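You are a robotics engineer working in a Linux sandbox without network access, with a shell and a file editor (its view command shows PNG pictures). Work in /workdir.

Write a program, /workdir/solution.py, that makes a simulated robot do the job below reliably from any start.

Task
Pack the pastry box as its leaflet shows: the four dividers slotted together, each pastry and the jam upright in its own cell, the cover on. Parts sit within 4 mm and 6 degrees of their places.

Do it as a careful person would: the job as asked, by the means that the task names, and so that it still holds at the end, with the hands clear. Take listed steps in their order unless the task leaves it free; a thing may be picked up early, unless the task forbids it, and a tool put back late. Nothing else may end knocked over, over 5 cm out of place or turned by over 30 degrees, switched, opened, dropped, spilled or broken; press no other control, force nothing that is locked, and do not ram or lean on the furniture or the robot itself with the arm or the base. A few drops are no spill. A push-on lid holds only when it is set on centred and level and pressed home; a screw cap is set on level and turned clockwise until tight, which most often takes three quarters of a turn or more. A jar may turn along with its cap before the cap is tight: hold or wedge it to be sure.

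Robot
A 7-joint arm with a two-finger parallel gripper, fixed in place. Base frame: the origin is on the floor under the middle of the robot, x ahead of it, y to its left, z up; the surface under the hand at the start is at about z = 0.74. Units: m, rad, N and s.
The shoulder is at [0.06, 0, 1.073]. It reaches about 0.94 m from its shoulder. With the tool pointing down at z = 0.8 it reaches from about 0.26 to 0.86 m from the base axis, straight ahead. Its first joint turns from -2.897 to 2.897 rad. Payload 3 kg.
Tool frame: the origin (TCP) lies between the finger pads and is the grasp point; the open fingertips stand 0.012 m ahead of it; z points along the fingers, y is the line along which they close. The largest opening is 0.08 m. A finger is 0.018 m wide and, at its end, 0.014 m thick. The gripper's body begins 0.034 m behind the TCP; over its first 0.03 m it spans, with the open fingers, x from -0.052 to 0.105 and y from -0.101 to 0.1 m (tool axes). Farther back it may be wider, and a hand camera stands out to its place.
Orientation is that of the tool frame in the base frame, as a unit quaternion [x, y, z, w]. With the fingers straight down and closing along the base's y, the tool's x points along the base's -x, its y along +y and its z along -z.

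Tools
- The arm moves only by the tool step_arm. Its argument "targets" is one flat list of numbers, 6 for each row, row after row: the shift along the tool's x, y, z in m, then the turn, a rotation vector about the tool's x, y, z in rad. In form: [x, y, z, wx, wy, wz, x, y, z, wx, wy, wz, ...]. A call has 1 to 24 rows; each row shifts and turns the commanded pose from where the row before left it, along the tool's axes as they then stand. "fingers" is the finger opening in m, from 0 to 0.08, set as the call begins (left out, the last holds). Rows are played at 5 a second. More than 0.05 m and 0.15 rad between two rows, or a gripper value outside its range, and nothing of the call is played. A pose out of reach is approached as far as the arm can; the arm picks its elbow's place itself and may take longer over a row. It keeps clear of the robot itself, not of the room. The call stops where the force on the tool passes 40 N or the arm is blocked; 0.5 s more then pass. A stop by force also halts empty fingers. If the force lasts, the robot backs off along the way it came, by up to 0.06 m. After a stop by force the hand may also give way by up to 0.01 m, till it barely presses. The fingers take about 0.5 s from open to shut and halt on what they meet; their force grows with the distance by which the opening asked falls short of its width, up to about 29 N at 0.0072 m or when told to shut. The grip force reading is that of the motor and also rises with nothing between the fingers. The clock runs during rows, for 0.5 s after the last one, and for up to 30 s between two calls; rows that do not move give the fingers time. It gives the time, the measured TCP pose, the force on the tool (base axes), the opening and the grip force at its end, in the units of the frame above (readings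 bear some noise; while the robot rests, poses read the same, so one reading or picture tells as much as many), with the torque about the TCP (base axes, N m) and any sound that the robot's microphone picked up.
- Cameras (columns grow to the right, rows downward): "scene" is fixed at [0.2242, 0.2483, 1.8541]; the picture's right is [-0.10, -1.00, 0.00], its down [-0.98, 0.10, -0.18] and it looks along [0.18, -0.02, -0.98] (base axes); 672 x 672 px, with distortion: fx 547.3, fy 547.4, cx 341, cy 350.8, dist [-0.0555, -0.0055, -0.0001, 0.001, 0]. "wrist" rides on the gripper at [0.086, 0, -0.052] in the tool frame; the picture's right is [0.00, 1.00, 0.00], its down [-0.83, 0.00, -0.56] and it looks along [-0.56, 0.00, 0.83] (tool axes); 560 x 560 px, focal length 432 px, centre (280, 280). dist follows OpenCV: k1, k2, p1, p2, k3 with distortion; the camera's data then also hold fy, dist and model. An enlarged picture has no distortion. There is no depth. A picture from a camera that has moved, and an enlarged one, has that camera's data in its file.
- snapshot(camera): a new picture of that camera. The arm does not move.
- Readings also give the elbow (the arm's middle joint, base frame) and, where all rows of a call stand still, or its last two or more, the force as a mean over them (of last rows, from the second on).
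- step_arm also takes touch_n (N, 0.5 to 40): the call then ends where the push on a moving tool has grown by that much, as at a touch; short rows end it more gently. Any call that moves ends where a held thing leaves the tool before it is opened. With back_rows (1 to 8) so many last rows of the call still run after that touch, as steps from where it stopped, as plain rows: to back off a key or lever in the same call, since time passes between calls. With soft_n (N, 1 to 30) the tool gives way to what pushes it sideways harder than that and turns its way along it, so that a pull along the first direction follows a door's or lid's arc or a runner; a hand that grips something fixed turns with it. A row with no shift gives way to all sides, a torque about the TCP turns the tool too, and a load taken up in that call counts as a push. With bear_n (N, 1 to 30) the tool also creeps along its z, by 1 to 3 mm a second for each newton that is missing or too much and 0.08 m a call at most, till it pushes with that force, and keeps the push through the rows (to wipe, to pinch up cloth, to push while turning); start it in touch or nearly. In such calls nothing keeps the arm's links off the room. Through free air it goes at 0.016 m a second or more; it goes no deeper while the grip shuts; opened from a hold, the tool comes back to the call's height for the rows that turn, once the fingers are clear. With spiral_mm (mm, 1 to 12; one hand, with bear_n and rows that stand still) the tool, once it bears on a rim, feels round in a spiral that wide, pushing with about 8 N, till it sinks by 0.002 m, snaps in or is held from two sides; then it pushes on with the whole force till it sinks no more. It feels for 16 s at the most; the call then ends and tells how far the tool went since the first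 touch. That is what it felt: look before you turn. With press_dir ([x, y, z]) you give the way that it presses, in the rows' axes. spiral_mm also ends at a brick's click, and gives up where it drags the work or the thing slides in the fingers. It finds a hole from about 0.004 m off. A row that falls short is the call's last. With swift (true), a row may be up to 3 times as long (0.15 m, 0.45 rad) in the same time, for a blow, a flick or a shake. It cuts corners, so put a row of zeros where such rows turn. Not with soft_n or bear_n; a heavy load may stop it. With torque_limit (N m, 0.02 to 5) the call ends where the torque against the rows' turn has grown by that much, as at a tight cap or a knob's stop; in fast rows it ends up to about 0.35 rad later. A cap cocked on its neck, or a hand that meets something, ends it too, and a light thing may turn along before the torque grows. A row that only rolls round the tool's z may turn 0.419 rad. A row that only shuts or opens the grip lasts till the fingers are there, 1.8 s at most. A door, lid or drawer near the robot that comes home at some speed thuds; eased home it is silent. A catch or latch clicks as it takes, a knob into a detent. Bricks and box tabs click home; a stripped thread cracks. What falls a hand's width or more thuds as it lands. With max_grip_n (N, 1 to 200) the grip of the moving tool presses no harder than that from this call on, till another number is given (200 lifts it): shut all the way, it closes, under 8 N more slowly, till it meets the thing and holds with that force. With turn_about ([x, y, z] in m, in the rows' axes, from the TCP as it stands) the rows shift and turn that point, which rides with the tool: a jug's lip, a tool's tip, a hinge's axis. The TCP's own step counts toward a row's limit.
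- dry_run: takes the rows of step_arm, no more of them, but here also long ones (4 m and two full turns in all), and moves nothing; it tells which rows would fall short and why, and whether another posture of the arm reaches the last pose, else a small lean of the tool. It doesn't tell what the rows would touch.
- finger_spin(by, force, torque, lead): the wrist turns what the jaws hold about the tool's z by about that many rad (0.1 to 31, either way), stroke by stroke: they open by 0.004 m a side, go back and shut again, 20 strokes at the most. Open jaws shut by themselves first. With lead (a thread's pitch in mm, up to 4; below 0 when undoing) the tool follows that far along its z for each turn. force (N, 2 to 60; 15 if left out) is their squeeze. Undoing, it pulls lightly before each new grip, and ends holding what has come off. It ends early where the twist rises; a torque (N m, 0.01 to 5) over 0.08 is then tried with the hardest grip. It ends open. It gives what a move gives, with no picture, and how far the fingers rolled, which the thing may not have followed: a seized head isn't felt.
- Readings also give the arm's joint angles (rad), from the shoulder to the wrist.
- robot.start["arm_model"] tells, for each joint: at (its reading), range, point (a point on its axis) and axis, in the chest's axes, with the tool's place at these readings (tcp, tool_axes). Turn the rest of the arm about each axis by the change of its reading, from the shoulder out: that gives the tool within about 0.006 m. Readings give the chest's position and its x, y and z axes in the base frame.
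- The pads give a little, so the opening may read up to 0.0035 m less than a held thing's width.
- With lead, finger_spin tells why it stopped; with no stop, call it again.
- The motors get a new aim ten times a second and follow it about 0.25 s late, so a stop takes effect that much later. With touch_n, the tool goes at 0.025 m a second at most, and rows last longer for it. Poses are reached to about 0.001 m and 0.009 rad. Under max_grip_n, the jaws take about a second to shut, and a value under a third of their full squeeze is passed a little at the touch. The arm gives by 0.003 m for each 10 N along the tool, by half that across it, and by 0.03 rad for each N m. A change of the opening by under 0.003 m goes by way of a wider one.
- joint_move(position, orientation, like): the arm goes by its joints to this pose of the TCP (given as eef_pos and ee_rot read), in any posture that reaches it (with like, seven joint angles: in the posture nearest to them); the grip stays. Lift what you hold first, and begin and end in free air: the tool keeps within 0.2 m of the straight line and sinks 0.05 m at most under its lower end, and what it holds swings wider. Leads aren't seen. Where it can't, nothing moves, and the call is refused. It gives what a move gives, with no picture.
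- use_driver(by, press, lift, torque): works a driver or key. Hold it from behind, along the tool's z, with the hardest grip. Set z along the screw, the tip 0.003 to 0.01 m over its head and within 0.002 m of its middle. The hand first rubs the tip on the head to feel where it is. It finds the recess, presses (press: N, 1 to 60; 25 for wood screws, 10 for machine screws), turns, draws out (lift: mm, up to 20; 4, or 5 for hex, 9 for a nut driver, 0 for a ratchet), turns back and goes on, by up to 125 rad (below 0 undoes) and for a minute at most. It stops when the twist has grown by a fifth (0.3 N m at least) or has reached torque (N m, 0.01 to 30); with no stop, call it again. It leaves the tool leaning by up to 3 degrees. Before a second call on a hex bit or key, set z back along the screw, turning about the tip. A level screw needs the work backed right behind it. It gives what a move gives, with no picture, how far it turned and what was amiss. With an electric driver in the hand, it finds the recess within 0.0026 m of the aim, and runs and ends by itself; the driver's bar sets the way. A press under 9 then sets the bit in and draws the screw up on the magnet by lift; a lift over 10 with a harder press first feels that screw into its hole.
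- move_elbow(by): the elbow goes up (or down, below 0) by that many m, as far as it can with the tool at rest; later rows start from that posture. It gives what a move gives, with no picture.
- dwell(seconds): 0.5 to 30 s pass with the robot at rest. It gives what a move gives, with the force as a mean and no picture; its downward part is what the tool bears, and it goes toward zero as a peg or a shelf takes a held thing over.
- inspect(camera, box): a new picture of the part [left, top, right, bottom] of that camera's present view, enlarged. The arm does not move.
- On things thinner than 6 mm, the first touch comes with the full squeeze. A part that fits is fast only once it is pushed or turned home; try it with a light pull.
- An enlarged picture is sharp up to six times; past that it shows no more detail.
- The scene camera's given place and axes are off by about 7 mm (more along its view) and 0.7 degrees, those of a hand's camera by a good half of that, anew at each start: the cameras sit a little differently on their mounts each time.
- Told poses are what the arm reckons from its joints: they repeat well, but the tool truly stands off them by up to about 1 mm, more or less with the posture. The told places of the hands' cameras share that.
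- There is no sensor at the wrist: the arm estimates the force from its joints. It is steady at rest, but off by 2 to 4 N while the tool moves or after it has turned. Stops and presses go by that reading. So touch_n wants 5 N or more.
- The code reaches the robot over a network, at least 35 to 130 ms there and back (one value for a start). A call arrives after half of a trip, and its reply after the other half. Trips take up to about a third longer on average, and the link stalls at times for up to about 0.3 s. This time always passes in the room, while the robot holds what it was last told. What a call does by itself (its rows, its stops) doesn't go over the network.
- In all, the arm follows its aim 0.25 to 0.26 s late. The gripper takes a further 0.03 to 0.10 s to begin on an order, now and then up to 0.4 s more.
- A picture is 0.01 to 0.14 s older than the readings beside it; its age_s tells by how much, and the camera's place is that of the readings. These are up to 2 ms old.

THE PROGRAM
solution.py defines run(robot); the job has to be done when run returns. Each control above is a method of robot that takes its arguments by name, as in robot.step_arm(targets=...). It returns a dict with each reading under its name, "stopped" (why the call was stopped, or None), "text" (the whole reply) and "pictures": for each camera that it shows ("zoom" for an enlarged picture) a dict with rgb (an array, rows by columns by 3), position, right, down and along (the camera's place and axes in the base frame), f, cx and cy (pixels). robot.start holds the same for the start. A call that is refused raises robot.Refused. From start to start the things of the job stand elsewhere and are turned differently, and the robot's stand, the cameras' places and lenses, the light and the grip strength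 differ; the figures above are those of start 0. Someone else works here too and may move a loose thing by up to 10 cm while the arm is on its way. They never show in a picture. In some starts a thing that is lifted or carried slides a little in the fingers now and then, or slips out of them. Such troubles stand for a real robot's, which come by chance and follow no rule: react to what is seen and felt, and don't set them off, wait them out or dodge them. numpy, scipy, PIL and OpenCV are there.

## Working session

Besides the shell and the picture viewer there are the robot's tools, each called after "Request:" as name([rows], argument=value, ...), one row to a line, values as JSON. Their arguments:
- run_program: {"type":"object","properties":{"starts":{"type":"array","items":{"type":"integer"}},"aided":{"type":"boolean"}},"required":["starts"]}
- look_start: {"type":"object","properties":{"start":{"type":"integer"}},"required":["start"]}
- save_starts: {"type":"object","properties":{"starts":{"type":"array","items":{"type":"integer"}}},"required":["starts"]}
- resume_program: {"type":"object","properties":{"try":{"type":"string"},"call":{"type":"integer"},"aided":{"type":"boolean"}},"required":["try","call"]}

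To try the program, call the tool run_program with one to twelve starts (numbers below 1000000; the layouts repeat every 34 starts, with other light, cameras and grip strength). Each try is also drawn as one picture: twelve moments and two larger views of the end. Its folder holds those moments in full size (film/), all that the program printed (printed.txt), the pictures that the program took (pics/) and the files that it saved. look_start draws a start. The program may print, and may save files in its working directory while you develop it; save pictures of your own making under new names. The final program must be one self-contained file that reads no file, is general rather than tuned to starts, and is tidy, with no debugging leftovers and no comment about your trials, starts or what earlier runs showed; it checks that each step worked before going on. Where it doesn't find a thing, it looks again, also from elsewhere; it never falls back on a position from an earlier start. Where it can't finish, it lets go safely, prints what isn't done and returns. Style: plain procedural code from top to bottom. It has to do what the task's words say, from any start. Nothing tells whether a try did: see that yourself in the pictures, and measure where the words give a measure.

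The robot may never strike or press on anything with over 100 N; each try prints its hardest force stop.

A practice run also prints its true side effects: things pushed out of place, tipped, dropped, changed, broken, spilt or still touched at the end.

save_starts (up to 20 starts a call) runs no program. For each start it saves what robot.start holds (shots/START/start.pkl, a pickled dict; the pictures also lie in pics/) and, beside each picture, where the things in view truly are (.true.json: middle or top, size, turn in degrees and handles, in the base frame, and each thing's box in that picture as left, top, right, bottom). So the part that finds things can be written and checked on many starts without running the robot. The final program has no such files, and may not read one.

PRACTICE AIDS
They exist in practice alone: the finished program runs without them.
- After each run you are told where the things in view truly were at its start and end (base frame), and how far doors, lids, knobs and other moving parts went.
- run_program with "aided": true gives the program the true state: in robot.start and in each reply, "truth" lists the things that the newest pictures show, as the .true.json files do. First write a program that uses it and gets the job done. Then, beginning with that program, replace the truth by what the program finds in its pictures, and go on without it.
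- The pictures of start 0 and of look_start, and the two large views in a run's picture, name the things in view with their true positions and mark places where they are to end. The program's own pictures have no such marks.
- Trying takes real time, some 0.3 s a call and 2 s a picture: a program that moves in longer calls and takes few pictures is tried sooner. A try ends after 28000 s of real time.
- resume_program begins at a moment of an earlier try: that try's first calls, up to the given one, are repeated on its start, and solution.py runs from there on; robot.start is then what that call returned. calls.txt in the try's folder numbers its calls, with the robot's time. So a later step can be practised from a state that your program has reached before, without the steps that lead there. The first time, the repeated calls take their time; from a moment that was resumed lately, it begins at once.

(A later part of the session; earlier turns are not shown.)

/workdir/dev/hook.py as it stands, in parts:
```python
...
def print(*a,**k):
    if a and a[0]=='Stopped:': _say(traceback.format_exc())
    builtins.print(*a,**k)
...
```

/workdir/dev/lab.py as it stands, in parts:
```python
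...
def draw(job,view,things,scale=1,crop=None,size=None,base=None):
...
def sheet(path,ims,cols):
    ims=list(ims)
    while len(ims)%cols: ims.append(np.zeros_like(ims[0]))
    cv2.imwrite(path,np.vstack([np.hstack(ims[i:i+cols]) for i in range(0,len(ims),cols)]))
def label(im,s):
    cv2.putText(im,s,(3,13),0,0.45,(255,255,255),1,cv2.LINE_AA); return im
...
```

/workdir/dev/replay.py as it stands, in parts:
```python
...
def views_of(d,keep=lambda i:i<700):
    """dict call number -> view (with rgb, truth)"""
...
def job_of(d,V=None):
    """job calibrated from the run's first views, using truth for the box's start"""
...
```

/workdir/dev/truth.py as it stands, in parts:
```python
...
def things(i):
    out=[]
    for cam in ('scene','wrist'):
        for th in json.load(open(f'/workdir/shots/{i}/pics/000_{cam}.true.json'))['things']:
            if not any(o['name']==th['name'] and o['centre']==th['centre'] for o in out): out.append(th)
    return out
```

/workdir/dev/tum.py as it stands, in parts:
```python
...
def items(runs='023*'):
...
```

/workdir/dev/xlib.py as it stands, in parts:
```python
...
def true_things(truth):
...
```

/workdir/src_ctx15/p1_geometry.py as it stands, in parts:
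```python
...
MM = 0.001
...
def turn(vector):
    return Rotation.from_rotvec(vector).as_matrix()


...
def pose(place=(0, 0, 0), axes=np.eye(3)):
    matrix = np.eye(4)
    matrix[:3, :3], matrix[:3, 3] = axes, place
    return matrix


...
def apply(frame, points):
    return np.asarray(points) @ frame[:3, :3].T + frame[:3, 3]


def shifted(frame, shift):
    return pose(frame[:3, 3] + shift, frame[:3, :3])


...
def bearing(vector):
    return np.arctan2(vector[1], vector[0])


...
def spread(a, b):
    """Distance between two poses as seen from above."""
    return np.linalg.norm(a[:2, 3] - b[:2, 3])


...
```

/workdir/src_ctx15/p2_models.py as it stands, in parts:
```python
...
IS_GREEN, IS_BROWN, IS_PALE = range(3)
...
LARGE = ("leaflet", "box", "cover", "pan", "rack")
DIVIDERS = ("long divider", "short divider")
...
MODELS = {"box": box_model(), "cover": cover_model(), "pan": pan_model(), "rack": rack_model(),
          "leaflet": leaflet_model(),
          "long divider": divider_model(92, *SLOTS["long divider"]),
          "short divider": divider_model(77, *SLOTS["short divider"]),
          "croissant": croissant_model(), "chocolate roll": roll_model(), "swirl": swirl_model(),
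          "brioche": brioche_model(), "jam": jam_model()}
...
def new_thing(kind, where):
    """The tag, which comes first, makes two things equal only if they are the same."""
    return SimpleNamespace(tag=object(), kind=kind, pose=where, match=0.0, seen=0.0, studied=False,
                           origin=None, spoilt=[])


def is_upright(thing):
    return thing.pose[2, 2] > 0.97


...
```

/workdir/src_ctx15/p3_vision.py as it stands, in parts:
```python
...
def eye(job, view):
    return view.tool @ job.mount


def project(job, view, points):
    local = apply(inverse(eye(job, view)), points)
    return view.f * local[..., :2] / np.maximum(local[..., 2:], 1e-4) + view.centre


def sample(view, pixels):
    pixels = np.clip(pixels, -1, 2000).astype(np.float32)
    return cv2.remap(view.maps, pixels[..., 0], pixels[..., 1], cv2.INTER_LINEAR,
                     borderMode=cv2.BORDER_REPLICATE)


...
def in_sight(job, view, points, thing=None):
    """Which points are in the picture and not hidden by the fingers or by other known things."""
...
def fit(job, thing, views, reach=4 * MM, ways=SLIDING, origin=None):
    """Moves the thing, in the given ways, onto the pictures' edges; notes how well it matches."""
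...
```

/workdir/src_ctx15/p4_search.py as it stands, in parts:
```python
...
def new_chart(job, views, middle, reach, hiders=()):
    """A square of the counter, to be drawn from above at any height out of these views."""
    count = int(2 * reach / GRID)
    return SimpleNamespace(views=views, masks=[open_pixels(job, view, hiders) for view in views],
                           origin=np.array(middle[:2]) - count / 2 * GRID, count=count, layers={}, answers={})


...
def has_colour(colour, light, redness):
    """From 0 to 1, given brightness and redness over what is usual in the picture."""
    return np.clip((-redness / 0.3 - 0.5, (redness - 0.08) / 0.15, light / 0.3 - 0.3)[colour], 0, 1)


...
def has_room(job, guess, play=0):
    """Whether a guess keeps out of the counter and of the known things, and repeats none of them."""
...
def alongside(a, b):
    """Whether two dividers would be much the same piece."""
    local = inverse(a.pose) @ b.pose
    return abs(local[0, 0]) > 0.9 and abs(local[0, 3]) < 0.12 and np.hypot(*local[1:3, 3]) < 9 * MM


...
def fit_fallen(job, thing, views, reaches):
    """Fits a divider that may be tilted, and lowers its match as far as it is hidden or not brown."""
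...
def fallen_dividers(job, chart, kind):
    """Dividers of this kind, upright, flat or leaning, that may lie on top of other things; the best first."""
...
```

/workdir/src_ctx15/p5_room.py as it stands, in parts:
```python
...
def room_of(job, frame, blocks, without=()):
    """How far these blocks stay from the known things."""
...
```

```bash
cd /workdir && cat dev/t83.py dev/x15.py; cat dev/replay.py
```

```text
exec(open('/workdir/dev/lab.py').read())
d='035_start10201'; V=views_of(d,lambda i:i<40 or 100<i<123); job,_,T=job_of(d,V); job.table=job.box.pose[2,3]
U=V[104].truth+V[109].truth; print([(u['name'],u['centre'],u['tilt']) for u in V[104].truth if 'div' in u['name']])
job.things=[t for t in T if t.kind in LARGE and t.kind!='rack']
rack=fit(job,new_thing('rack',pose((.325,.608,job.table),turn(np.radians(-45)*Z))),[V[104],V[109]],4*MM); job.things.append(rack)
job.things.append(new_thing('short divider',pose((.336,.619,job.table+.012),turn(np.radians(-45)*Z))))
for ks,r in (((104,109),.25),((111,113,117,120),.16)):
    t0=time.time(); G=fallen_dividers(job,new_chart(job,[V[k] for k in ks],(.357,.64),r),'short divider')
    for g in G[:3]: print(ks,'m%.2f s%.2f'%(g.match,g.seen),g.pose[:3,3],'roll %.0f pitch %.0f'%tuple(np.degrees(np.arcsin(g.pose[2,[1,0]]))),'%.0f'%np.degrees(bearing(g.pose[:3,0])))
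    print(time.time()-t0)
g=G[0]; job.things.append(g); job.tool=V[120].tool; job.places=places_in_box()
p=best_plan(job,[g],goal_of(job,job.places[3])); print(p and (p.cost,posture(g.pose@p.grip.pose),apply(p.grip.pose,7*MM*Z),p.take))
sheet('view/a.png',[draw(job,V[k],[g],crop=(g.pose[:3,3],.1),size=400) for k in ks],4)
import re
_N=int(re.search(r'start(\d+)',os.getcwd()).group(1)); _S=SimpleNamespace(rng=np.random.default_rng(_N),n=0,done=False); _D.cap=520 if _N<10000 else 1000
_S.k=(_N//34)%4; _S.mode=(_N//34//4)%3
def places_in_box(f=places_in_box): return f()[:4] if _N<10000 else f()
def lift(job,f=lift):
    th=job.held; rng=_S.rng
    if _N>=10000 or th.kind not in DIVIDERS or _S.done or is_flat(th): return f(job)
    _S.n+=1
    if _S.n<=_S.k: return f(job)
    _S.done=True; y=th.pose[:3,1]*np.sign(th.pose[:3,1]@(th.pose[:3,3]-SHOULDER)); x=np.cross(y,Z); start=th.pose
    f(job)
    if not job.held: return
    if _S.mode==2:
        S=free_spots(job,th); end=None
        for s in S:
            for a in rng.uniform(-.6,.6,6):
                e=pose(s[:3,3]+.02*Z,turn(a*Z)@start[:3,:3])
                if end is None and room_of(job,shifted(e,-.01*Z),grown(MODELS[th.kind].blocks,.012),[th])>0: end=e
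        end=end if end is not None else shifted(start,.022*Z)
    else: end=shifted(start,.02*Z+(-.006 if _S.mode==0 else .004)*y)
    s=1 if _S.mode!=1 else -1
    for roll in (.38,.3,.22):
        tool=pose(end[:3,3],turn(s*roll*x)@end[:3,:3])@inverse(job.hold)
        if room_for_hand(job,tool,.02,[th])>0 and strain(tool)<1: break
    travel(job,raised(job,tool)); move(job,[tool],3)
    if job.held:
        job.held=None; set_fingers(job,.016); move(job,[shifted(job.tool,.06*Z)]); set_fingers(job,.08); lose(job,th)
        _say('SABOTAGE drop',th.kind,'mode',_S.mode,'roll',roll)
def find_missing(job,kind,f=find_missing):
    lost=[t.kind for t in job.lost]; f(job,kind)
    if lost: _say('SABOTAGE result',[(u['name'][:5],u['tilt']) for u in _D.truth if 'divider' in u['name'] and u['tilt']%180])
# usage: exec after lab.py; replay(run_dir, stop_at_call) -> job at that call (raises Stop inside)
class Stop(BaseException): pass
class Fake:
    replay=1
    class Refused(Exception): pass
    def __init__(s,d,stop=10**9):
        s.L=pickle.load(open(d+'/calls.pkl','rb')); s.i=0; s.stop=stop; s.start=s.full(s.L[0][2])
    def full(s,r):
        r=dict(r); r['pictures']={k:dict(p,rgb=cv2.imdecode(p['rgb'],1)) for k,p in r.get('pictures',{}).items()}; return r
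    def __getattr__(s,name):
        def call(**k):
            s.i+=1
            if s.i>s.stop or s.i>=len(s.L): raise Stop()
            n,k0,r=s.L[s.i]
            if n!=name: print('DIVERGED at',s.i,n,name); raise Stop()
            return s.full(r)
        return call
def rundir(x): return '/workdir/runs/'+x if os.path.isdir('/workdir/runs/'+x) else sorted(glob.glob('/workdir/runs/%s*'%x))[-1] if not os.path.isdir(x) else x
def views_of(d,keep=lambda i:i<700):
    """dict call number -> view (with rgb, truth)"""
    L=pickle.load(open(rundir(d)+'/calls.pkl','rb')); V={}; last=L[0][2]
    for i,(n,k,r) in enumerate(L):
        if 'eef_pos' in r: last=r
        if n=='snapshot' and 'wrist' in r['pictures'] and keep(i):
            p=dict(r['pictures']['wrist']); p['rgb']=cv2.imdecode(p['rgb'],1)
            v=new_view(p,last['eef_pos'],last['finger_gap']); v.rgb=p['rgb']; v.truth=r.get('truth'); v.n=i; V[i]=v
    return V
def job_of(d,V=None):
    """job calibrated from the run's first views, using truth for the box's start"""
    V=V or views_of(d); first=[V[k] for k in sorted(V)[:13]]
    T=[]
    for v in first:
        for t in v.truth or []:
            if not any(t['name']==u['name'] and np.linalg.norm(np.array(t['centre'])-u['centre'])<.003 for u in T): T.append(t)
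    T=true_things(T); box=[t for t in T if t.kind=='box'][0]
    job=SimpleNamespace(mount=MOUNT.copy(),things=[],doubt=.004,table=.74,mistakes=[],held=None,lost=[],neutral=np.median([v.usual for v in first[:5]],axis=0))
    b=new_thing('box',box.pose.copy()); job.q=calibrate(job,b,first); job.doubt=.001; job.box=b
    return job,V,T
```

```bash
cd /workdir && grep -n -i "sabotage\|look\|snapshot" runs/038_start5807/debug.txt | head -60 | cut -c1-200; grep -n snapshot runs/038_start5807/calls.txt | head -60 | awk '{printf "%s ", $1}'; cat dev/lab.py | head -80
```

```text
64:133  300   SABOTAGE drop short divider mode 0 roll 0.22
69:240  665 SABOTAGE result [('short', 90)]
88:371 1058 SABOTAGE result [('short', 90)]
95:480 1453 SABOTAGE result [('short', 90)]
124:    if (wanted := lacking(job, kinds, DIVIDERS)) and (views := look_closely(job, place)):
126:  File "solution.py", line 1595, in look_closely
7:7 9:9 11:11 13:13 15:15 18:18 20:20 22:22 24:24 26:26 28:28 30:30 32:32 35:35 38:38 42:42 45:45 51:51 53:53 55:55 59:59 61:61 65:65 69:69 71:71 79:79 86:86 91:91 94:94 96:96 104:104 114:114 117:117 120:120 122:122 136:136 139:139 141:141 143:143 145:145 149:149 151:151 153:153 155:155 159:159 161:161 164:164 168:168 170:170 172:172 176:176 178:178 180:180 184:184 186:186 188:188 191:191 193:193 197:197 201:201 import glob, pickle, sys, time, os
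for _f in sorted(glob.glob('/workdir/src/p*.py')): exec(compile(open(_f).read(),_f,'exec'))
np.set_printoptions(precision=4,suppress=True,linewidth=200)
NAMES={'pastry box':'box','box cover':'cover','pastry pan':'pan','leaflet':'leaflet','long divider':'long divider','short divider':'short divider','mini chocolate roll':'chocolate roll','mini cinnamon swirl':'swirl','mini croissant':'croissant','mini brioche':'brioche','mini jam pot':'jam'}
def true_things(truth):
    out=[]
    for t in truth:
        k=NAMES.get(t['name'])
        if not k: continue
        c=np.array(t['centre']); R=turn(np.radians(t['yaw'])*Z)
        if k in DIVIDERS:
            P=pose(c,R@turn(np.pi/2*X) if 45<t['tilt']<135 else R)
        elif k=='leaflet': P=pose([c[0],c[1],.74]-R[:,1]*.0965,R)@MODELS[k].rests[0]
        else: P=pose([c[0],c[1],t['foot_top_z'][0]],R)
        out.append(new_thing(k,P))
    S=sorted([t for t in out if t.kind=='short divider'],key=lambda t:np.hypot(t.pose[0,3]-.06,t.pose[1,3]))
    if len(S)==2 and abs(spread(S[0].pose,S[1].pose)-.03)<.003 and S[0].pose[2,3]<.7525:
        y=unit(S[1].pose[:3,3]-S[0].pose[:3,3]); a=bearing(S[0].pose[:3,0]); y2=level(a+np.pi/2)
        if y2@y<0: y2=-y2
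        c=(S[0].pose[:3,3]+S[1].pose[:3,3])/2-.03*y2; c[2]=.74
        out.append(new_thing('rack',pose(c,np.c_[np.cross(y2,Z),y2,Z])))
    return out
def load(path):
    L=pickle.load(open(path,'rb')); V=[]; T=[]
    for l in L:
        for t in l['truth'] or []:
            if not any(t['name']==u['name'] and np.linalg.norm(np.array(t['centre'])-u['centre'])<.003 for u in T): T.append(t)
        if l['tag']=='scene' or l['pic']['position'][2]>1.35: continue
        v=new_view(l['pic'],l['pose'][0],l['gap']); v.tag=l['tag']; v.rgb=l['pic']['rgb']; V.append(v)
    job=SimpleNamespace(mount=MOUNT.copy(),things=[],doubt=.004,table=.74,mistakes=[],neutral=np.median([v.usual[1] for v in V if v.tag=='survey'] or [.17]))
    return job,V,true_things(T)
def calibrated(path):
    job,V,T=load(path); box=[t for t in T if t.kind=='box'][0]; b=new_thing('box',box.pose.copy())
    job.q=calibrate(job,b,[v for v in V if v.tag in('cal','survey')]); job.doubt=.001; job.table=b.pose[2,3]; job.box=b
    return job,V,T
def draw(job,view,things,scale=1,crop=None,size=None,base=None):
    im=(view.rgb if base is None else base)[:,:,::-1].copy(); o=np.zeros(2)
    if crop is not None:
        c=project(job,view,crop[0][None])[0]; r=crop[1]*view.f/np.linalg.norm(crop[0]-eye(job,view)[:3,3]); scale=size/(2*r); o=c-r
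        im=cv2.warpAffine(im,np.array([[scale,0,-o[0]*scale],[0,scale,-o[1]*scale]]),(size,size),flags=cv2.INTER_CUBIC)
    elif scale!=1: im=cv2.warpAffine(im,np.array([[scale,0,0],[0,scale,0.]]),(int(560*scale),)*2,flags=cv2.INTER_LINEAR)
    for t in things:
        rows=visible_edges(job,t,view); ok=in_sight(job,view,rows[:,:3],t)
        for p in (project(job,view,rows[ok,:3])-o)*scale: cv2.circle(im,tuple(np.int32(p*8)),8,(255,255,0),-1,cv2.LINE_AA,3)
    return im
def sheet(path,ims,cols):
    ims=list(ims)
    while len(ims)%cols: ims.append(np.zeros_like(ims[0]))
    cv2.imwrite(path,np.vstack([np.hstack(ims[i:i+cols]) for i in range(0,len(ims),cols)]))
def label(im,s):
    cv2.putText(im,s,(3,13),0,0.45,(255,255,255),1,cv2.LINE_AA); return im
def err(t,u):
    per=MODELS[t.kind].period
    return np.round(np.r_[(t.pose[:3,3]-u.pose[:3,3])*1000,np.degrees(wrap(bearing(t.pose[:3,0])-bearing(u.pose[:3,0]),per)) if per else 0],1)
exec(open('/workdir/dev/replay.py').read())
```

```bash
cd /workdir && sed -n 60,75p runs/038_start5807/debug.txt | cut -c1-220; cat > dev/t93.py <<'EOF'
exec(open('/workdir/dev/lab.py').read())
d='038_start5807'; V=views_of(d,lambda i:i<40 or 130<i<175); job,_,T=job_of(d,V); job.table=job.box.pose[2,3]
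ks=[k for k in V if k>130]; print(ks)
for k in ks[:3]: print(k,[(u['name'],u['centre'],u['tilt'],u['yaw']) for u in V[k].truth or [] if 'div' in u['name']])
sheet('view/a.png',[label(draw(job,V[k],[],crop=(np.array([.325,.678,.749]),.12),size=330),str(k)) for k in ks[:12]],4)
EOF
timeout 300 python dev/t93.py
```

```text
122  281     refit approach True cover@[209 533 740] m0.69 s0.47 err[-1 -1 -0] -0deg moved 0.1 0.1
127  290   = grasp True gap 2.2 (9s)
131  296   TRUE short divider now [0.325, 0.678, 0.749] -45.0 90 nearest old 16 mm
133  300   lose short@[331 685 772] m0.86 s0.90 err[6 7 23] 0deg tilt90
133  300   SABOTAGE drop short divider mode 0 roll 0.22
133  300 find_missing short divider lost ['short divider']
139  312   found rack@[325 678 740] m0.84 s0.97  
164  409   found rack@[325 679 740] m0.83 s0.97  
240  665 = find_missing ['short divider'] (432s)
240  665 SABOTAGE result [('short', 90)]
240  665 fill 2 short divider ---------- real 888s
243  687   grasp short@[357 710 752] m0.74 s0.84 err[-0 -1 -0] 0deg u10 tip-5 across90 lean0 spin1.2 r0.77 cost0.6 gap14 
245  691     refit approach True short@[358 710 752] m0.71 s0.80 err[1 -1 -0] 0deg moved 1.2 0.3
245  691     refit approach True short@[358 710 752] m0.71 s0.82 err[1 -1 -0] 0deg moved 0.6 0.0
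245  691     refit approach True cover@[209 533 740] m0.64 s0.27 err[-1 -1 -0] 0deg moved 0.1 0.1
250  700   = grasp True gap 2.3 (7s)
[136, 139, 141, 143, 145, 149, 151, 153, 155, 159, 161, 164, 168, 170, 172]
136 [('long divider', [0.418, 0.38, 0.753], 0, -49.0), ('short divider', [0.325, 0.678, 0.749], 90, -45.0), ('long divider', [0.457, 0.414, 0.753], 0, -49.0), ('short divider', [0.357, 0.711, 0.752], 180, -45.0)]
139 [('long divider', [0.418, 0.38, 0.753], 0, -49.0), ('short divider', [0.325, 0.678, 0.749], 90, -45.0), ('long divider', [0.457, 0.414, 0.753], 0, -49.0), ('short divider', [0.357, 0.711, 0.752], 180, -45.0)]
141 [('long divider', [0.418, 0.38, 0.753], 0, -49.0), ('short divider', [0.325, 0.678, 0.749], 90, -45.0), ('long divider', [0.457, 0.414, 0.753], 0, -49.0), ('short divider', [0.357, 0.711, 0.752], 180, -45.0)]
```

View /workdir/view/a.png

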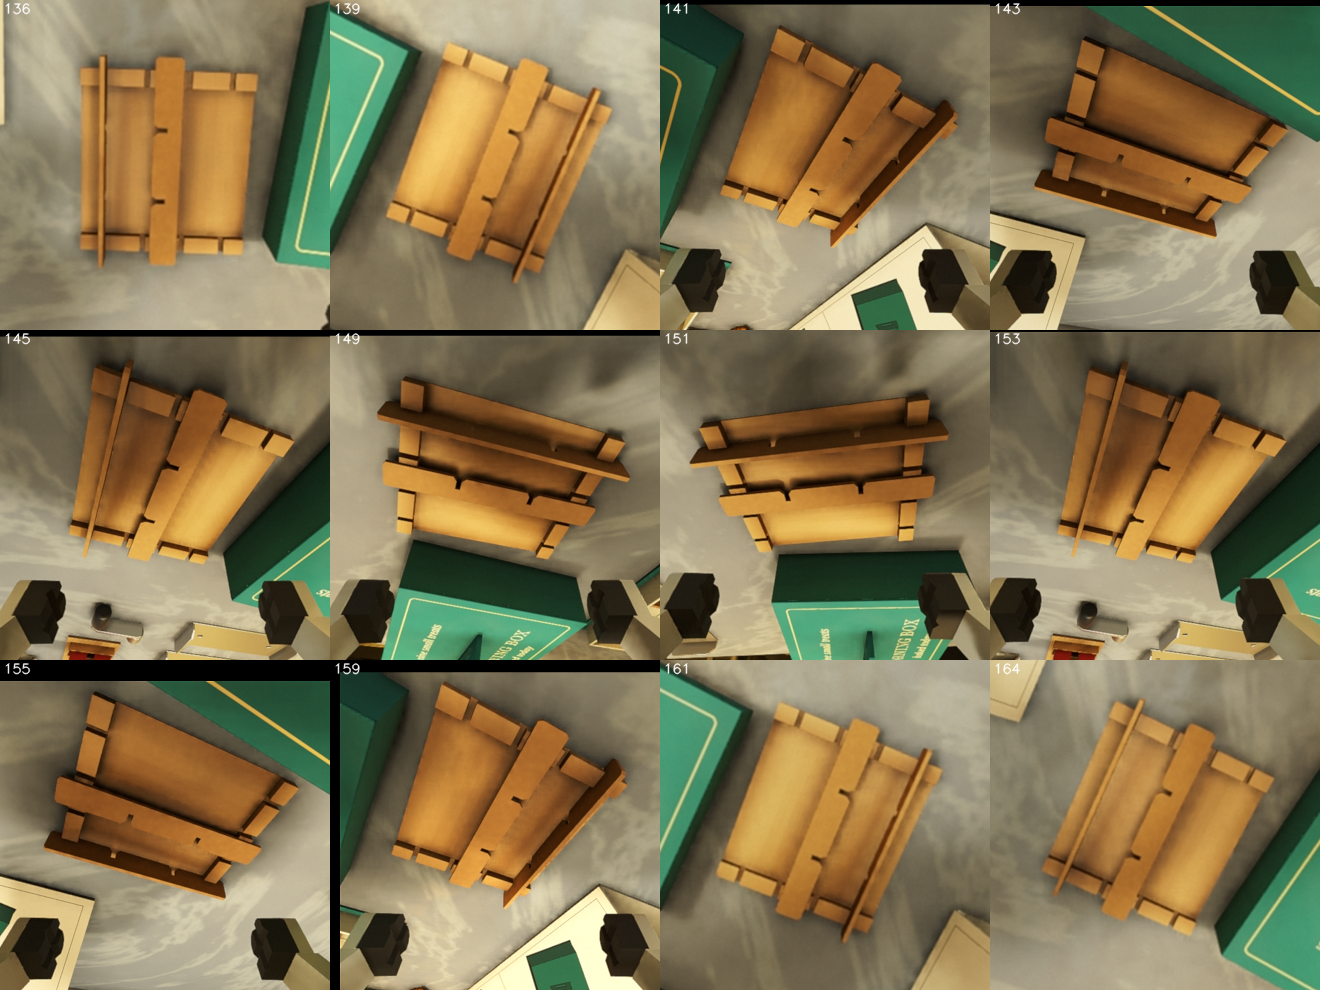

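```bash
cd /workdir && cat > dev/t93.py <<'EOF'
exec(open('/workdir/dev/lab.py').read())
d='038_start5807'; V=views_of(d,lambda i:i<40 or 130<i<175); job,_,T=job_of(d,V); job.table=job.box.pose[2,3]
job.things=[t for t in T if t.kind in LARGE and t.kind!='rack']
rack=fit(job,new_thing('rack',pose((.325,.678,job.table),turn(np.radians(-45)*Z))),[V[136],V[139]],4*MM); job.things.append(rack); print(rack.match)
job.things.append(new_thing('short divider',pose((.357,.711,job.table+.012),turn(np.radians(-45)*Z))))
for ks in ((136,139),(141,143,145,149),(151,153,155,159)):
    vs=[V[k] for k in ks]
    for s in (1,-1):
        g=new_thing('short divider',pose((.325,.678,job.table+.0092),turn(np.radians(-45)*Z)@turn(s*np.pi/2*X)))
        fit_fallen(job,g,vs,(4,2)); print('TRUE',ks,s,'m%.2f s%.2f'%(g.match,g.seen),g.pose[:3,3],has_room(job,g),-room_of(job,g.pose,MODELS[g.kind].blocks,[job.things[-1]]), 'raw %.2f'%fit(job,g,vs,0).match)
    t0=time.time(); G=fallen_dividers(job,new_chart(job,vs,(.325,.678),.16),'short divider')
    for g in G[:3]: print(ks,'m%.2f s%.2f'%(g.match,g.seen),g.pose[:3,3],'roll %.0f pitch %.0f'%tuple(np.degrees(np.arcsin(g.pose[2,[1,0]]))),'%.0f'%np.degrees(bearing(g.pose[:3,0])))
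    print(time.time()-t0)
g=new_thing('short divider',pose((.325,.678,job.table+.0092),turn(np.radians(-45)*Z)@turn(np.pi/2*X))); fit_fallen(job,g,vs,(4,2))
sheet('view/a.png',[draw(job,V[k],[g],crop=(g.pose[:3,3],.1),size=500) for k in ks],2)
EOF
timeout 400 python dev/t93.py; cat src/p3_vision.py | sed -n 60,230p
```

```text
0.8297611687296997
TRUE (136, 139) 1 m0.61 s0.92 [0.3241 0.6781 0.7498] True -0.0003785108945971345 raw 0.93
TRUE (136, 139) -1 m0.50 s0.92 [0.3241 0.6781 0.7499] True -0.0005197463142713014 raw 0.74
(136, 139) m0.61 s0.92 [0.3241 0.6781 0.7498] roll 90 pitch 0 -45
(136, 139) m0.61 s0.92 [0.3241 0.6781 0.7498] roll 90 pitch 0 -45
(136, 139) m0.61 s0.92 [0.3241 0.6781 0.7498] roll 90 pitch 0 -45
10.285553693771362
TRUE (141, 143, 145, 149) 1 m0.49 s0.98 [0.3241 0.6781 0.7491] True 0.0002538345404113672 raw 0.68
TRUE (141, 143, 145, 149) -1 m0.40 s0.98 [0.3242 0.6782 0.7491] True 0.00024624312291775165 raw 0.51
(141, 143, 145, 149) m0.49 s0.99 [0.3242 0.6781 0.7491] roll 90 pitch -0 -45
(141, 143, 145, 149) m0.49 s0.99 [0.3241 0.6781 0.7491] roll 90 pitch -0 -45
(141, 143, 145, 149) m0.49 s0.99 [0.3242 0.6781 0.7491] roll 90 pitch -0 -45
17.52918791770935
TRUE (151, 153, 155, 159) 1 m0.49 s1.00 [0.3243 0.6782 0.7492] True 0.00016846982537906206 raw 0.67
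TRUE (151, 153, 155, 159) -1 m0.40 s0.99 [0.3242 0.6784 0.7492] True 0.00023128609719772018 raw 0.52
(151, 153, 155, 159) m0.49 s0.99 [0.3243 0.6782 0.7492] roll 90 pitch -0 -45
(151, 153, 155, 159) m0.49 s1.00 [0.3243 0.6782 0.7492] roll 90 pitch -0 -45
(151, 153, 155, 159) m0.49 s0.99 [0.3243 0.6782 0.7492] roll 90 pitch -0 -45
18.42887854576111


def near_picture(job, view, thing):
    local = apply(inverse(eye(job, view)), thing.pose[:3, 3])
    return np.abs(local[:2]).max() < local[2] * view.centre[0] / view.f + 1.8 * MODELS[thing.kind].size


def contours(job, thing, view):
    """The outlines of the thing's lumps in a view, as pixel polygons with their points in space."""
    found = []
    for points, contrast in MODELS[thing.kind].lumps:
        points = apply(thing.pose, points)
        pixels = project(job, view, points).astype(np.float32)
        order = cv2.convexHull(pixels, returnPoints=False)[:, 0]
        found.append((pixels[order], points[order], contrast))
    return found


def visible_edges(job, thing, view):
    """Edge rows of the thing, in the base frame, that the thing itself does not hide."""
    shape, camera = MODELS[thing.kind], eye(job, view)[:3, 3]
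    rows = shape.edges.copy()
    rows[:, :3] = apply(thing.pose, rows[:, :3])
    rows[:, 3:9] = (rows[:, 3:9].reshape(-1, 3) @ thing.pose[:3, :3].T).reshape(-1, 6)
    rows = [rows[~behind(thing.pose, grown(shape.blocks, -0.3 * MM), rows[:, :3], camera)]]
    lumps = contours(job, thing, view)
    for polygon, points, contrast in lumps:
        loop = np.vstack([points, points[:1]])
        arc = np.r_[0, np.cumsum(np.linalg.norm(np.cross(np.diff(loop, axis=0), unit(points - camera)), axis=1))]
        at = np.arange(0, arc[-1], 2 * MM)
        spots, ahead, back = (np.c_[tuple(np.interp((at + d) % arc[-1], arc, loop[:, k]) for k in range(3))]
                              for d in (0, 0.5 * MM, -0.5 * MM))
        tangent = unit(ahead - back)
        out = unit(np.cross(tangent, spots - camera))
        out *= np.sign(np.sum(out * (spots - points.mean(0)), axis=1, keepdims=True))
        beside = project(job, view, spots + 0.7 * MM * out)
        free = [not any(other is not polygon and cv2.pointPolygonTest(other, tuple(p), False) > 0
                        for other, _, _ in lumps) for p in beside]
        rows.append(np.c_[spots, tangent, out, np.full(len(at), contrast)][free])
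    return np.vstack(rows)


def probe(job, thing, views, reach):
    """Looks across every visible edge of the thing for how strong an edge lies at each offset."""
    offsets = np.linspace(-reach, reach, 41)
    parts, share = [], 0
    for view in views:
        if not near_picture(job, view, thing):
            continue
        rows = visible_edges(job, thing, view)
        rays = rows[:, :3] - eye(job, view)[:3, 3]
        across = np.cross(rows[:, 3:6], unit(rays))
        keep = in_sight(job, view, rows[:, :3], thing) & (np.linalg.norm(across, axis=1) > 0.25)
        if not keep.any():
            continue
        share = max(share, keep.mean())
        rows, across = rows[keep], unit(across[keep])
        across *= np.where(np.sum(across * rows[:, 6:9], axis=1, keepdims=True) < 0, -1, 1)
        grain = np.linalg.norm(rays[keep], axis=1) / view.f
        here = project(job, view, rows[:, :3])
        normal = (project(job, view, rows[:, :3] + MM * across) - here) / MM
        along = (project(job, view, rows[:, :3] + MM * rows[:, 3:6]) - here) * 0.7
        half = np.maximum(grain, max(reach / 16, MODELS[thing.kind].slack / 2))[:, None]
        change = 0
        for side, slide in itertools.product((-1, 1), (-1, 0, 1)):
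            pixels = (here + slide * along)[:, None] + (offsets + side * half)[..., None] * normal[:, None]
            change = change + side * sample(view, pixels) / 3
        weights = CONTRASTS[rows[:, 9].astype(int)][:, None]
        strength = np.sum(np.dstack([change, np.abs(change)]) * weights, axis=2)
        parts.append((rows[:, :3], across, np.maximum(strength, 0), grain))
    if not parts:
        return None
    points, across, strength, grain = (np.concatenate(p) for p in zip(*parts))
    return SimpleNamespace(points=points, across=across, strength=strength, offsets=offsets, share=share,
                           noise=np.hypot(0.7 * grain, MODELS[thing.kind].slack))


def peaks(found):
    """Offset and strength of the best edge near each probed point."""
    offsets, strength = found.offsets, found.strength
    best = np.argmax((strength * (1 - 0.6 * (offsets / offsets[-1]) ** 2))[:, 1:-1], axis=1) + 1
    near = np.abs(np.arange(len(offsets)) - best[:, None]) <= 4
    top = strength[np.arange(len(best)), best]
    mass = near * np.maximum(strength - 0.7 * top[:, None], 0) + 1e-9
    return mass @ offsets / mass.sum(1), top


def solve(slopes, offset, strength, noise, stiffness):
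    """Robust least squares for the steps that bring the probed points onto their edges."""
    step = np.zeros(slopes.shape[1])
    for scale in (20, 6, 3, 1.5, 1, 1):
        miss = (offset - slopes @ step) / noise
        weight = strength ** 2 / (strength ** 2 + 0.01) / (1 + (miss / scale) ** 2) ** 2 / noise ** 2
        step = np.linalg.solve(slopes.T @ (slopes * weight[:, None]) + np.diag(stiffness),
                               slopes.T @ (weight * offset))
    return step


def vote(slopes, found):
    """The step, out of a grid of them, that puts the most points on an edge."""
    count, reach = slopes.shape[1], found.offsets[-1]
    ticks = {1: 33, 2: 25, 3: 13, 4: 7}.get(count, 5)
    steps = np.array(list(itertools.product(np.linspace(-1, 1, ticks), repeat=count))) * 0.75 * reach
    worth = ndimage.maximum_filter1d(found.strength / (found.strength + 0.15), 2 * (12 // ticks) + 1, axis=1)
    worth = ndimage.gaussian_filter1d(worth, 1.0, axis=1)
    pick = np.arange(0, len(worth), 1 + len(worth) // 700)
    index = np.clip(np.rint(steps @ slopes[pick].T * (20 / reach) + 20).astype(int), 0, 40)
    return steps[np.argmax(worth[pick, index].mean(1) - 0.01 * np.sum((steps / reach) ** 2, axis=1))]


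def slopes_of(found, origin):
    return np.c_[found.across, np.cross(found.points - origin, found.across)]


def moved(frame, twist, origin):
    axes = turn(twist[3:])
    return pose(origin + twist[:3] + axes @ (frame[:3, 3] - origin), axes @ frame[:3, :3])


def fit(job, thing, views, reach=4 * MM, ways=SLIDING, origin=None):
    """Moves the thing, in the given ways, onto the pictures' edges; notes how well it matches."""
    shape = MODELS[thing.kind]
    if not shape.period and thing.pose[2, 2] ** 2 > 0.99 and ways is SLIDING:
        ways = ways[:2]
    ways = ways * np.repeat([1, 1 / shape.size], 3)
    thing.match = thing.seen = 0.0
    fine = 2
    while fine >= 0:
        least = max(1.5 * MM, 2.5 * shape.slack)
        found = probe(job, thing, views, max(reach, least))
        if found is None or len(found.points) < 10:
            return thing
        centre = thing.pose[:3, 3] if origin is None else origin
        slopes = slopes_of(found, centre) @ ways.T
        if reach > least:
            thing.pose = moved(thing.pose, vote(slopes, found) @ ways, centre)
            reach *= 0.45
        else:
            if fine and len(ways):
                step = solve(slopes, *peaks(found), found.noise, np.full(len(ways), MM ** -2))
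                thing.pose = moved(thing.pose, step @ ways, centre)
            fine -= 1
    offset, strength = peaks(found)
    hits = np.minimum(strength / 0.12, 1) * np.exp(-0.5 * (offset / found.noise) ** 2)
    telling = (found.across @ thing.pose[:3, :3][:, np.abs(thing.pose[2, :3]) < 0.75]) ** 2
    thing.match = np.sqrt(hits.mean() * np.min(hits @ telling / (telling.sum(0) + 1)))
    thing.seen = found.share
    return thing


def likeness(job, thing, views):
    """From 0 to 1, how well the top and the foot of a pastry have the lines and the colour of its kind."""
    def facing(view):
        return unit(eye(job, view)[:3, 3] - spots[12, 12]) @ thing.pose[:3, 2] * (1 if height else -1)

    misses, steps = [], np.arange(-12, 13)
    for height, lines, redness, yellowness in FACES[thing.kind]:
        spots = apply(thing.pose, np.dstack([*np.meshgrid(steps, steps), np.full((25, 25), height)]) * MM)
        shown = [(view, sample(view, project(job, view, spots)).transpose(2, 0, 1)) for view in views
                 if facing(view) > 0.35 and in_sight(job, view, spots[::8, ::8].reshape(-1, 3), thing).mean() > 0.9]
        if shown:
            worth = [facing(view) - 3 * max(0, np.median(maps[0]) - GLARE) for view, maps in shown]
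            view, (light, red, yellow) = shown[np.argmax(worth)]
            depth = max(np.percentile(ndimage.grey_closing(light, (5, 5)) - light, 90), 0.002)
            red, yellow = np.median(red) - job.neutral[1], np.median(yellow) - job.neutral[2]
            miss = [np.log(depth / np.clip(depth, *lines)), (red - np.clip(red, *redness)) / 0.2,
                    (yellow - np.clip(yellow, *yellowness)) / 0.4]
            misses.append(np.linalg.norm(miss) * min(1, (facing(view) / 0.85) ** 2))
    return np.exp(-sum(misses)) if misses else 0.85
```

View /workdir/view/a.png

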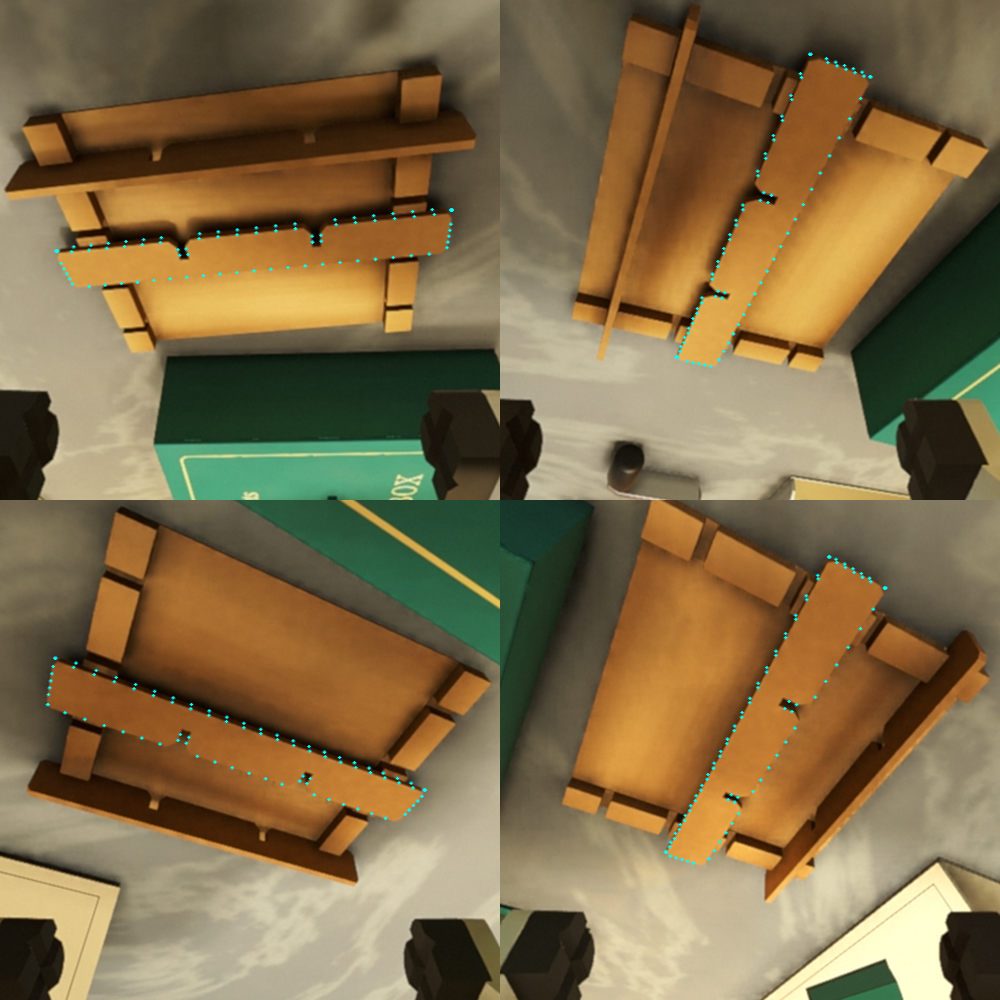

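```bash
cd /workdir && cat dev/t84.py; cat dev/tum.py | head -40; ls runs | grep -E "^0(28|36|38)" | tr '\n' ' '
```

```text
exec(open('/workdir/dev/tum.py').read())
part=int(sys.argv[1])
for i,o in enumerate(items('028*')):
    if i%2!=part or not o.close: continue
    G=fallen_dividers(o.job,new_chart(o.job,o.close,o.c,.16),o.kind)
    if not G: print(o.name,'none'); continue
    g=G[0]; e=(g.pose[:3,3]-o.c-(o.job.table-.74)*Z)/MM; lean=[h for h in G if .2<abs(h.pose[2,1])<.95]
    print(o.name,o.kind[:5],'tilt',o.tilt,'m%.2f'%g.match,np.round(e,1),'roll %.0f pitch %.0f'%tuple(np.degrees(np.arcsin(np.clip(g.pose[2,[1,0]],-1,1)))),'best leaning %.2f'%lean[0].match if lean else '',flush=True)
exec(open('/workdir/dev/lab.py').read())
def items(runs='023*'):
    for d in sorted(glob.glob('/workdir/runs/'+runs)):
        I=pickle.load(open(d+'/items.pkl','rb')); V=views_of(d,lambda i:i<40 or any(it["calls"][0]<i<=it["calls"][2] for it in I))
        for k,it in enumerate(I):
            n0,n1,n2=it['calls']; o=SimpleNamespace(**it); o.name='%s.%d'%(d.split('start')[1],k)
            o.far=[V[n] for n in V if n0<n<=n1]; o.close=[V[n] for n in V if n1<n<=n2]
            for v in o.close[-1:]:
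                T=[t for t in v.truth or [] if t['name']==o.truth['name']]
                if T: o.truth=min(T,key=lambda t:np.linalg.norm(np.array(t['centre'])-o.truth['centre']))
            o.c=np.array(o.truth['centre']); o.tilt=o.truth['tilt']
            o.job=SimpleNamespace(mount=o.mount,table=o.table,neutral=np.median([V[n].usual for n in sorted(V)[:5]],axis=0),doubt=.001,held=None,lost=[],things=[new_thing(k,p) for k,p in o.things])
            yield o
028_start0 028_start1 028_start12 028_start14 028_start18 028_start2 028_start20 028_start24 028_start29 028_start4 028_start7 028_start9 036_start10201 036_start5000 036_start5004 036_start5007 036_start5013 036_start5015 036_start5020 036_start5030 038_start5004 038_start5557 038_start5617 038_start5675 038_start5740 038_start5750 038_start5762 038_start5807 038_start5819 038_start5834 
```

```bash
cd /workdir && cat > dev/t94.py <<'EOF'
exec(open('/workdir/dev/tum.py').read())
part=int(sys.argv[1])
def fit_fallen(job, thing, views, reaches):
    for reach in reaches:
        fit(job, thing, views, reach * MM, np.kron(np.eye(2), thing.pose[:3, :3].T)[[0, 1, 2, 4, 5]])
    spine = apply(thing.pose, np.linspace(-0.95, 0.95, 24)[:, None] * MODELS[thing.kind].size * X + 5 * MM * Z)
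    redness = np.concatenate([sample(view, project(job, view, spine)[None])[0, in_sight(job, view, spine, thing), 1]
                              for view in views] + [[0]])
    thing.raw=thing.match*min(1, thing.seen / 0.75); thing.red=np.median(redness)-job.neutral[1]
    thing.ms=[thing.raw*has_colour(IS_BROWN, 0, redness - job.neutral[1] - o).mean() for o in (.12,.06,0)]
    thing.match=thing.ms[1]
    return thing
for i,o in enumerate(items('028*')):
    if i%2!=part or not o.close: continue
    G=fallen_dividers(o.job,new_chart(o.job,o.close,o.c,.16),o.kind)
    c=o.c+(o.job.table-.74)*Z
    T=[g for g in G if np.linalg.norm(g.pose[:3,3]-c)<.008]; F=[g for g in G if np.linalg.norm(g.pose[:3,3]-c)>.03 and not (T and alongside(T[0],g))]
    f=lambda L:'%s red %.2f'%(np.round(L[0].ms,2),L[0].red) if L else '-'
    print(o.name,o.kind[:5],'n%.2f'%o.job.neutral[1],'tilt',o.tilt,'T',f(T),'F',f(F),flush=True)
EOF
(timeout 500 python dev/t94.py 0 > /tmp/a0.txt &  timeout 500 python dev/t94.py 1 > /tmp/a1.txt; wait); cat /tmp/a0.txt /tmp/a1.txt
```

```text
0.0 long  n0.18 tilt 3 T [0.71 0.73 0.74] red 0.41 F -
0.2 short n0.18 tilt 172 T [0.62 0.64 0.65] red 0.39 F -
12.0 long  n0.15 tilt 90 T [0.67 0.71 0.72] red 0.41 F -
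14.0 short n0.10 tilt 90 T [0.62 0.67 0.69] red 0.40 F -
18.0 short n0.21 tilt 179 T [0.74 0.74 0.74] red 0.41 F -
2.1 short n0.18 tilt 177 T [0.74 0.74 0.74] red 0.45 F -
24.0 long  n0.09 tilt 5 T [0.63 0.65 0.66] red 0.42 F -
29.0 long  n0.13 tilt 11 T [0.63 0.63 0.63] red 0.44 F -
7.0 long  n0.19 tilt 3 T [0.66 0.68 0.68] red 0.42 F -
7.2 short n0.19 tilt 180 T [0.67 0.67 0.67] red 0.42 F -
0.1 long  n0.18 tilt 0 T [0.67 0.69 0.71] red 0.42 F -
1.0 long  n0.14 tilt 8 T [0.74 0.74 0.74] red 0.42 F -
12.1 long  n0.15 tilt 8 T [0.66 0.69 0.7 ] red 0.41 F -
14.1 short n0.10 tilt 179 T [0.63 0.65 0.66] red 0.41 F -
2.0 short n0.18 tilt 176 T [0.8  0.81 0.81] red 0.39 F -
20.0 long  n0.23 tilt 8 T [0.78 0.78 0.78] red 0.43 F -
24.1 long  n0.09 tilt 9 T [0.6 0.6 0.6] red 0.45 F -
4.0 long  n0.14 tilt 11 T [0.59 0.6  0.6 ] red 0.40 F -
7.1 short n0.19 tilt 180 T [0.68 0.7  0.7 ] red 0.44 F -
9.0 long  n0.08 tilt 3 T [0.65 0.71 0.73] red 0.35 F -
```

```bash
cd /workdir && cat > dev/t94.py <<'EOF'
exec(open('/workdir/dev/tum.py').read())
part=int(sys.argv[1])
def fit_fallen(job, thing, views, reaches):
    for reach in reaches:
        fit(job, thing, views, reach * MM, np.kron(np.eye(2), thing.pose[:3, :3].T)[[0, 1, 2, 4, 5]])
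    spine = apply(thing.pose, np.linspace(-0.95, 0.95, 24)[:, None] * MODELS[thing.kind].size * X + 5 * MM * Z)
    redness = np.concatenate([sample(view, project(job, view, spine)[None])[0, in_sight(job, view, spine, thing), 1]
                              for view in views] + [[0]])
    thing.raw=thing.match*min(1, thing.seen / 0.75); thing.red=np.median(redness)-job.neutral[1]
    thing.ms=[thing.raw*has_colour(IS_BROWN, 0, redness - job.neutral[1] - o).mean() for o in (.12,.06,0)]
    thing.match=thing.ms[1]
    return thing
f=lambda L:'%s red %.2f'%(np.round(L[0].ms,2),L[0].red) if L else '-'
if part==0:
  for i,o in enumerate(items('028*')):
    if i%2 or not o.close: continue
    ch=new_chart(o.job,o.close,o.c,.16); G=fallen_dividers(o.job,ch,o.kind); o.job.things.append(G[0])
    print(o.name,'T',f(G),'F',f(fallen_dividers(o.job,ch,'short divider')),flush=True)
else:
  for d in sorted(glob.glob('/workdir/runs/038*')):
    txt=open(d+'/debug.txt').read().split('\n'); n=[int(l.split()[0]) for l in txt if 'SABOTAGE drop' in l]
    if not n: continue
    n=n[0]; V=views_of(d,lambda i:i<40 or n<i<n+19); job,_,T=job_of(d,V); job.table=job.box.pose[2,3]
    ks=[k for k in V if k>n]; vs=[V[k] for k in ks[2:6]]
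    U=true_things(V[ks[0]].truth); job.things=[t for t in T if t.kind in LARGE]+[t for t in U if t.kind in DIVIDERS and is_upright(t)]
    for t in job.things: t.pose=shifted(t.pose,(job.table-.74)*Z); fit(job,t,[V[k] for k in ks],3*MM)
    L=[t for t in U if t.kind in DIVIDERS and not is_upright(t)]
    if not L: continue
    c=L[0].pose[:3,3]; ch=new_chart(job,vs,c,.16); G=fallen_dividers(job,ch,L[0].kind); job.things+=G[:1]
    print(d[-4:],'n%.2f'%job.neutral[1],'T',f(G),'%.0f'%(1000*spread(G[0].pose,L[0].pose)),'F',f(fallen_dividers(job,ch,'short divider')),flush=True)
EOF
(timeout 550 python dev/t94.py 0 > /tmp/a0.txt 2>&1 &  timeout 550 python dev/t94.py 1 > /tmp/a1.txt 2>&1; wait); cat /tmp/a0.txt /tmp/a1.txt
```

```text
0.0 T [0.71 0.73 0.74] red 0.41 F [0.3  0.32 0.32] red 0.37
0.2 T [0.62 0.64 0.65] red 0.39 F [0.47 0.53 0.53] red 0.34
12.0 T [0.67 0.71 0.72] red 0.41 F -
14.0 T [0.62 0.67 0.69] red 0.40 F -
5004 n0.17 T [0.58 0.63 0.63] red 0.38 1 F [0.21 0.27 0.29] red 0.30
5557 n0.19 T [0.66 0.68 0.68] red 0.40 1 F -
5617 n0.22 T [0.76 0.82 0.82] red 0.41 1 F [0.5  0.52 0.52] red 0.38
5675 n0.12 T [0.69 0.72 0.74] red 0.41 1 F [0.62 0.62 0.62] red 0.46
```

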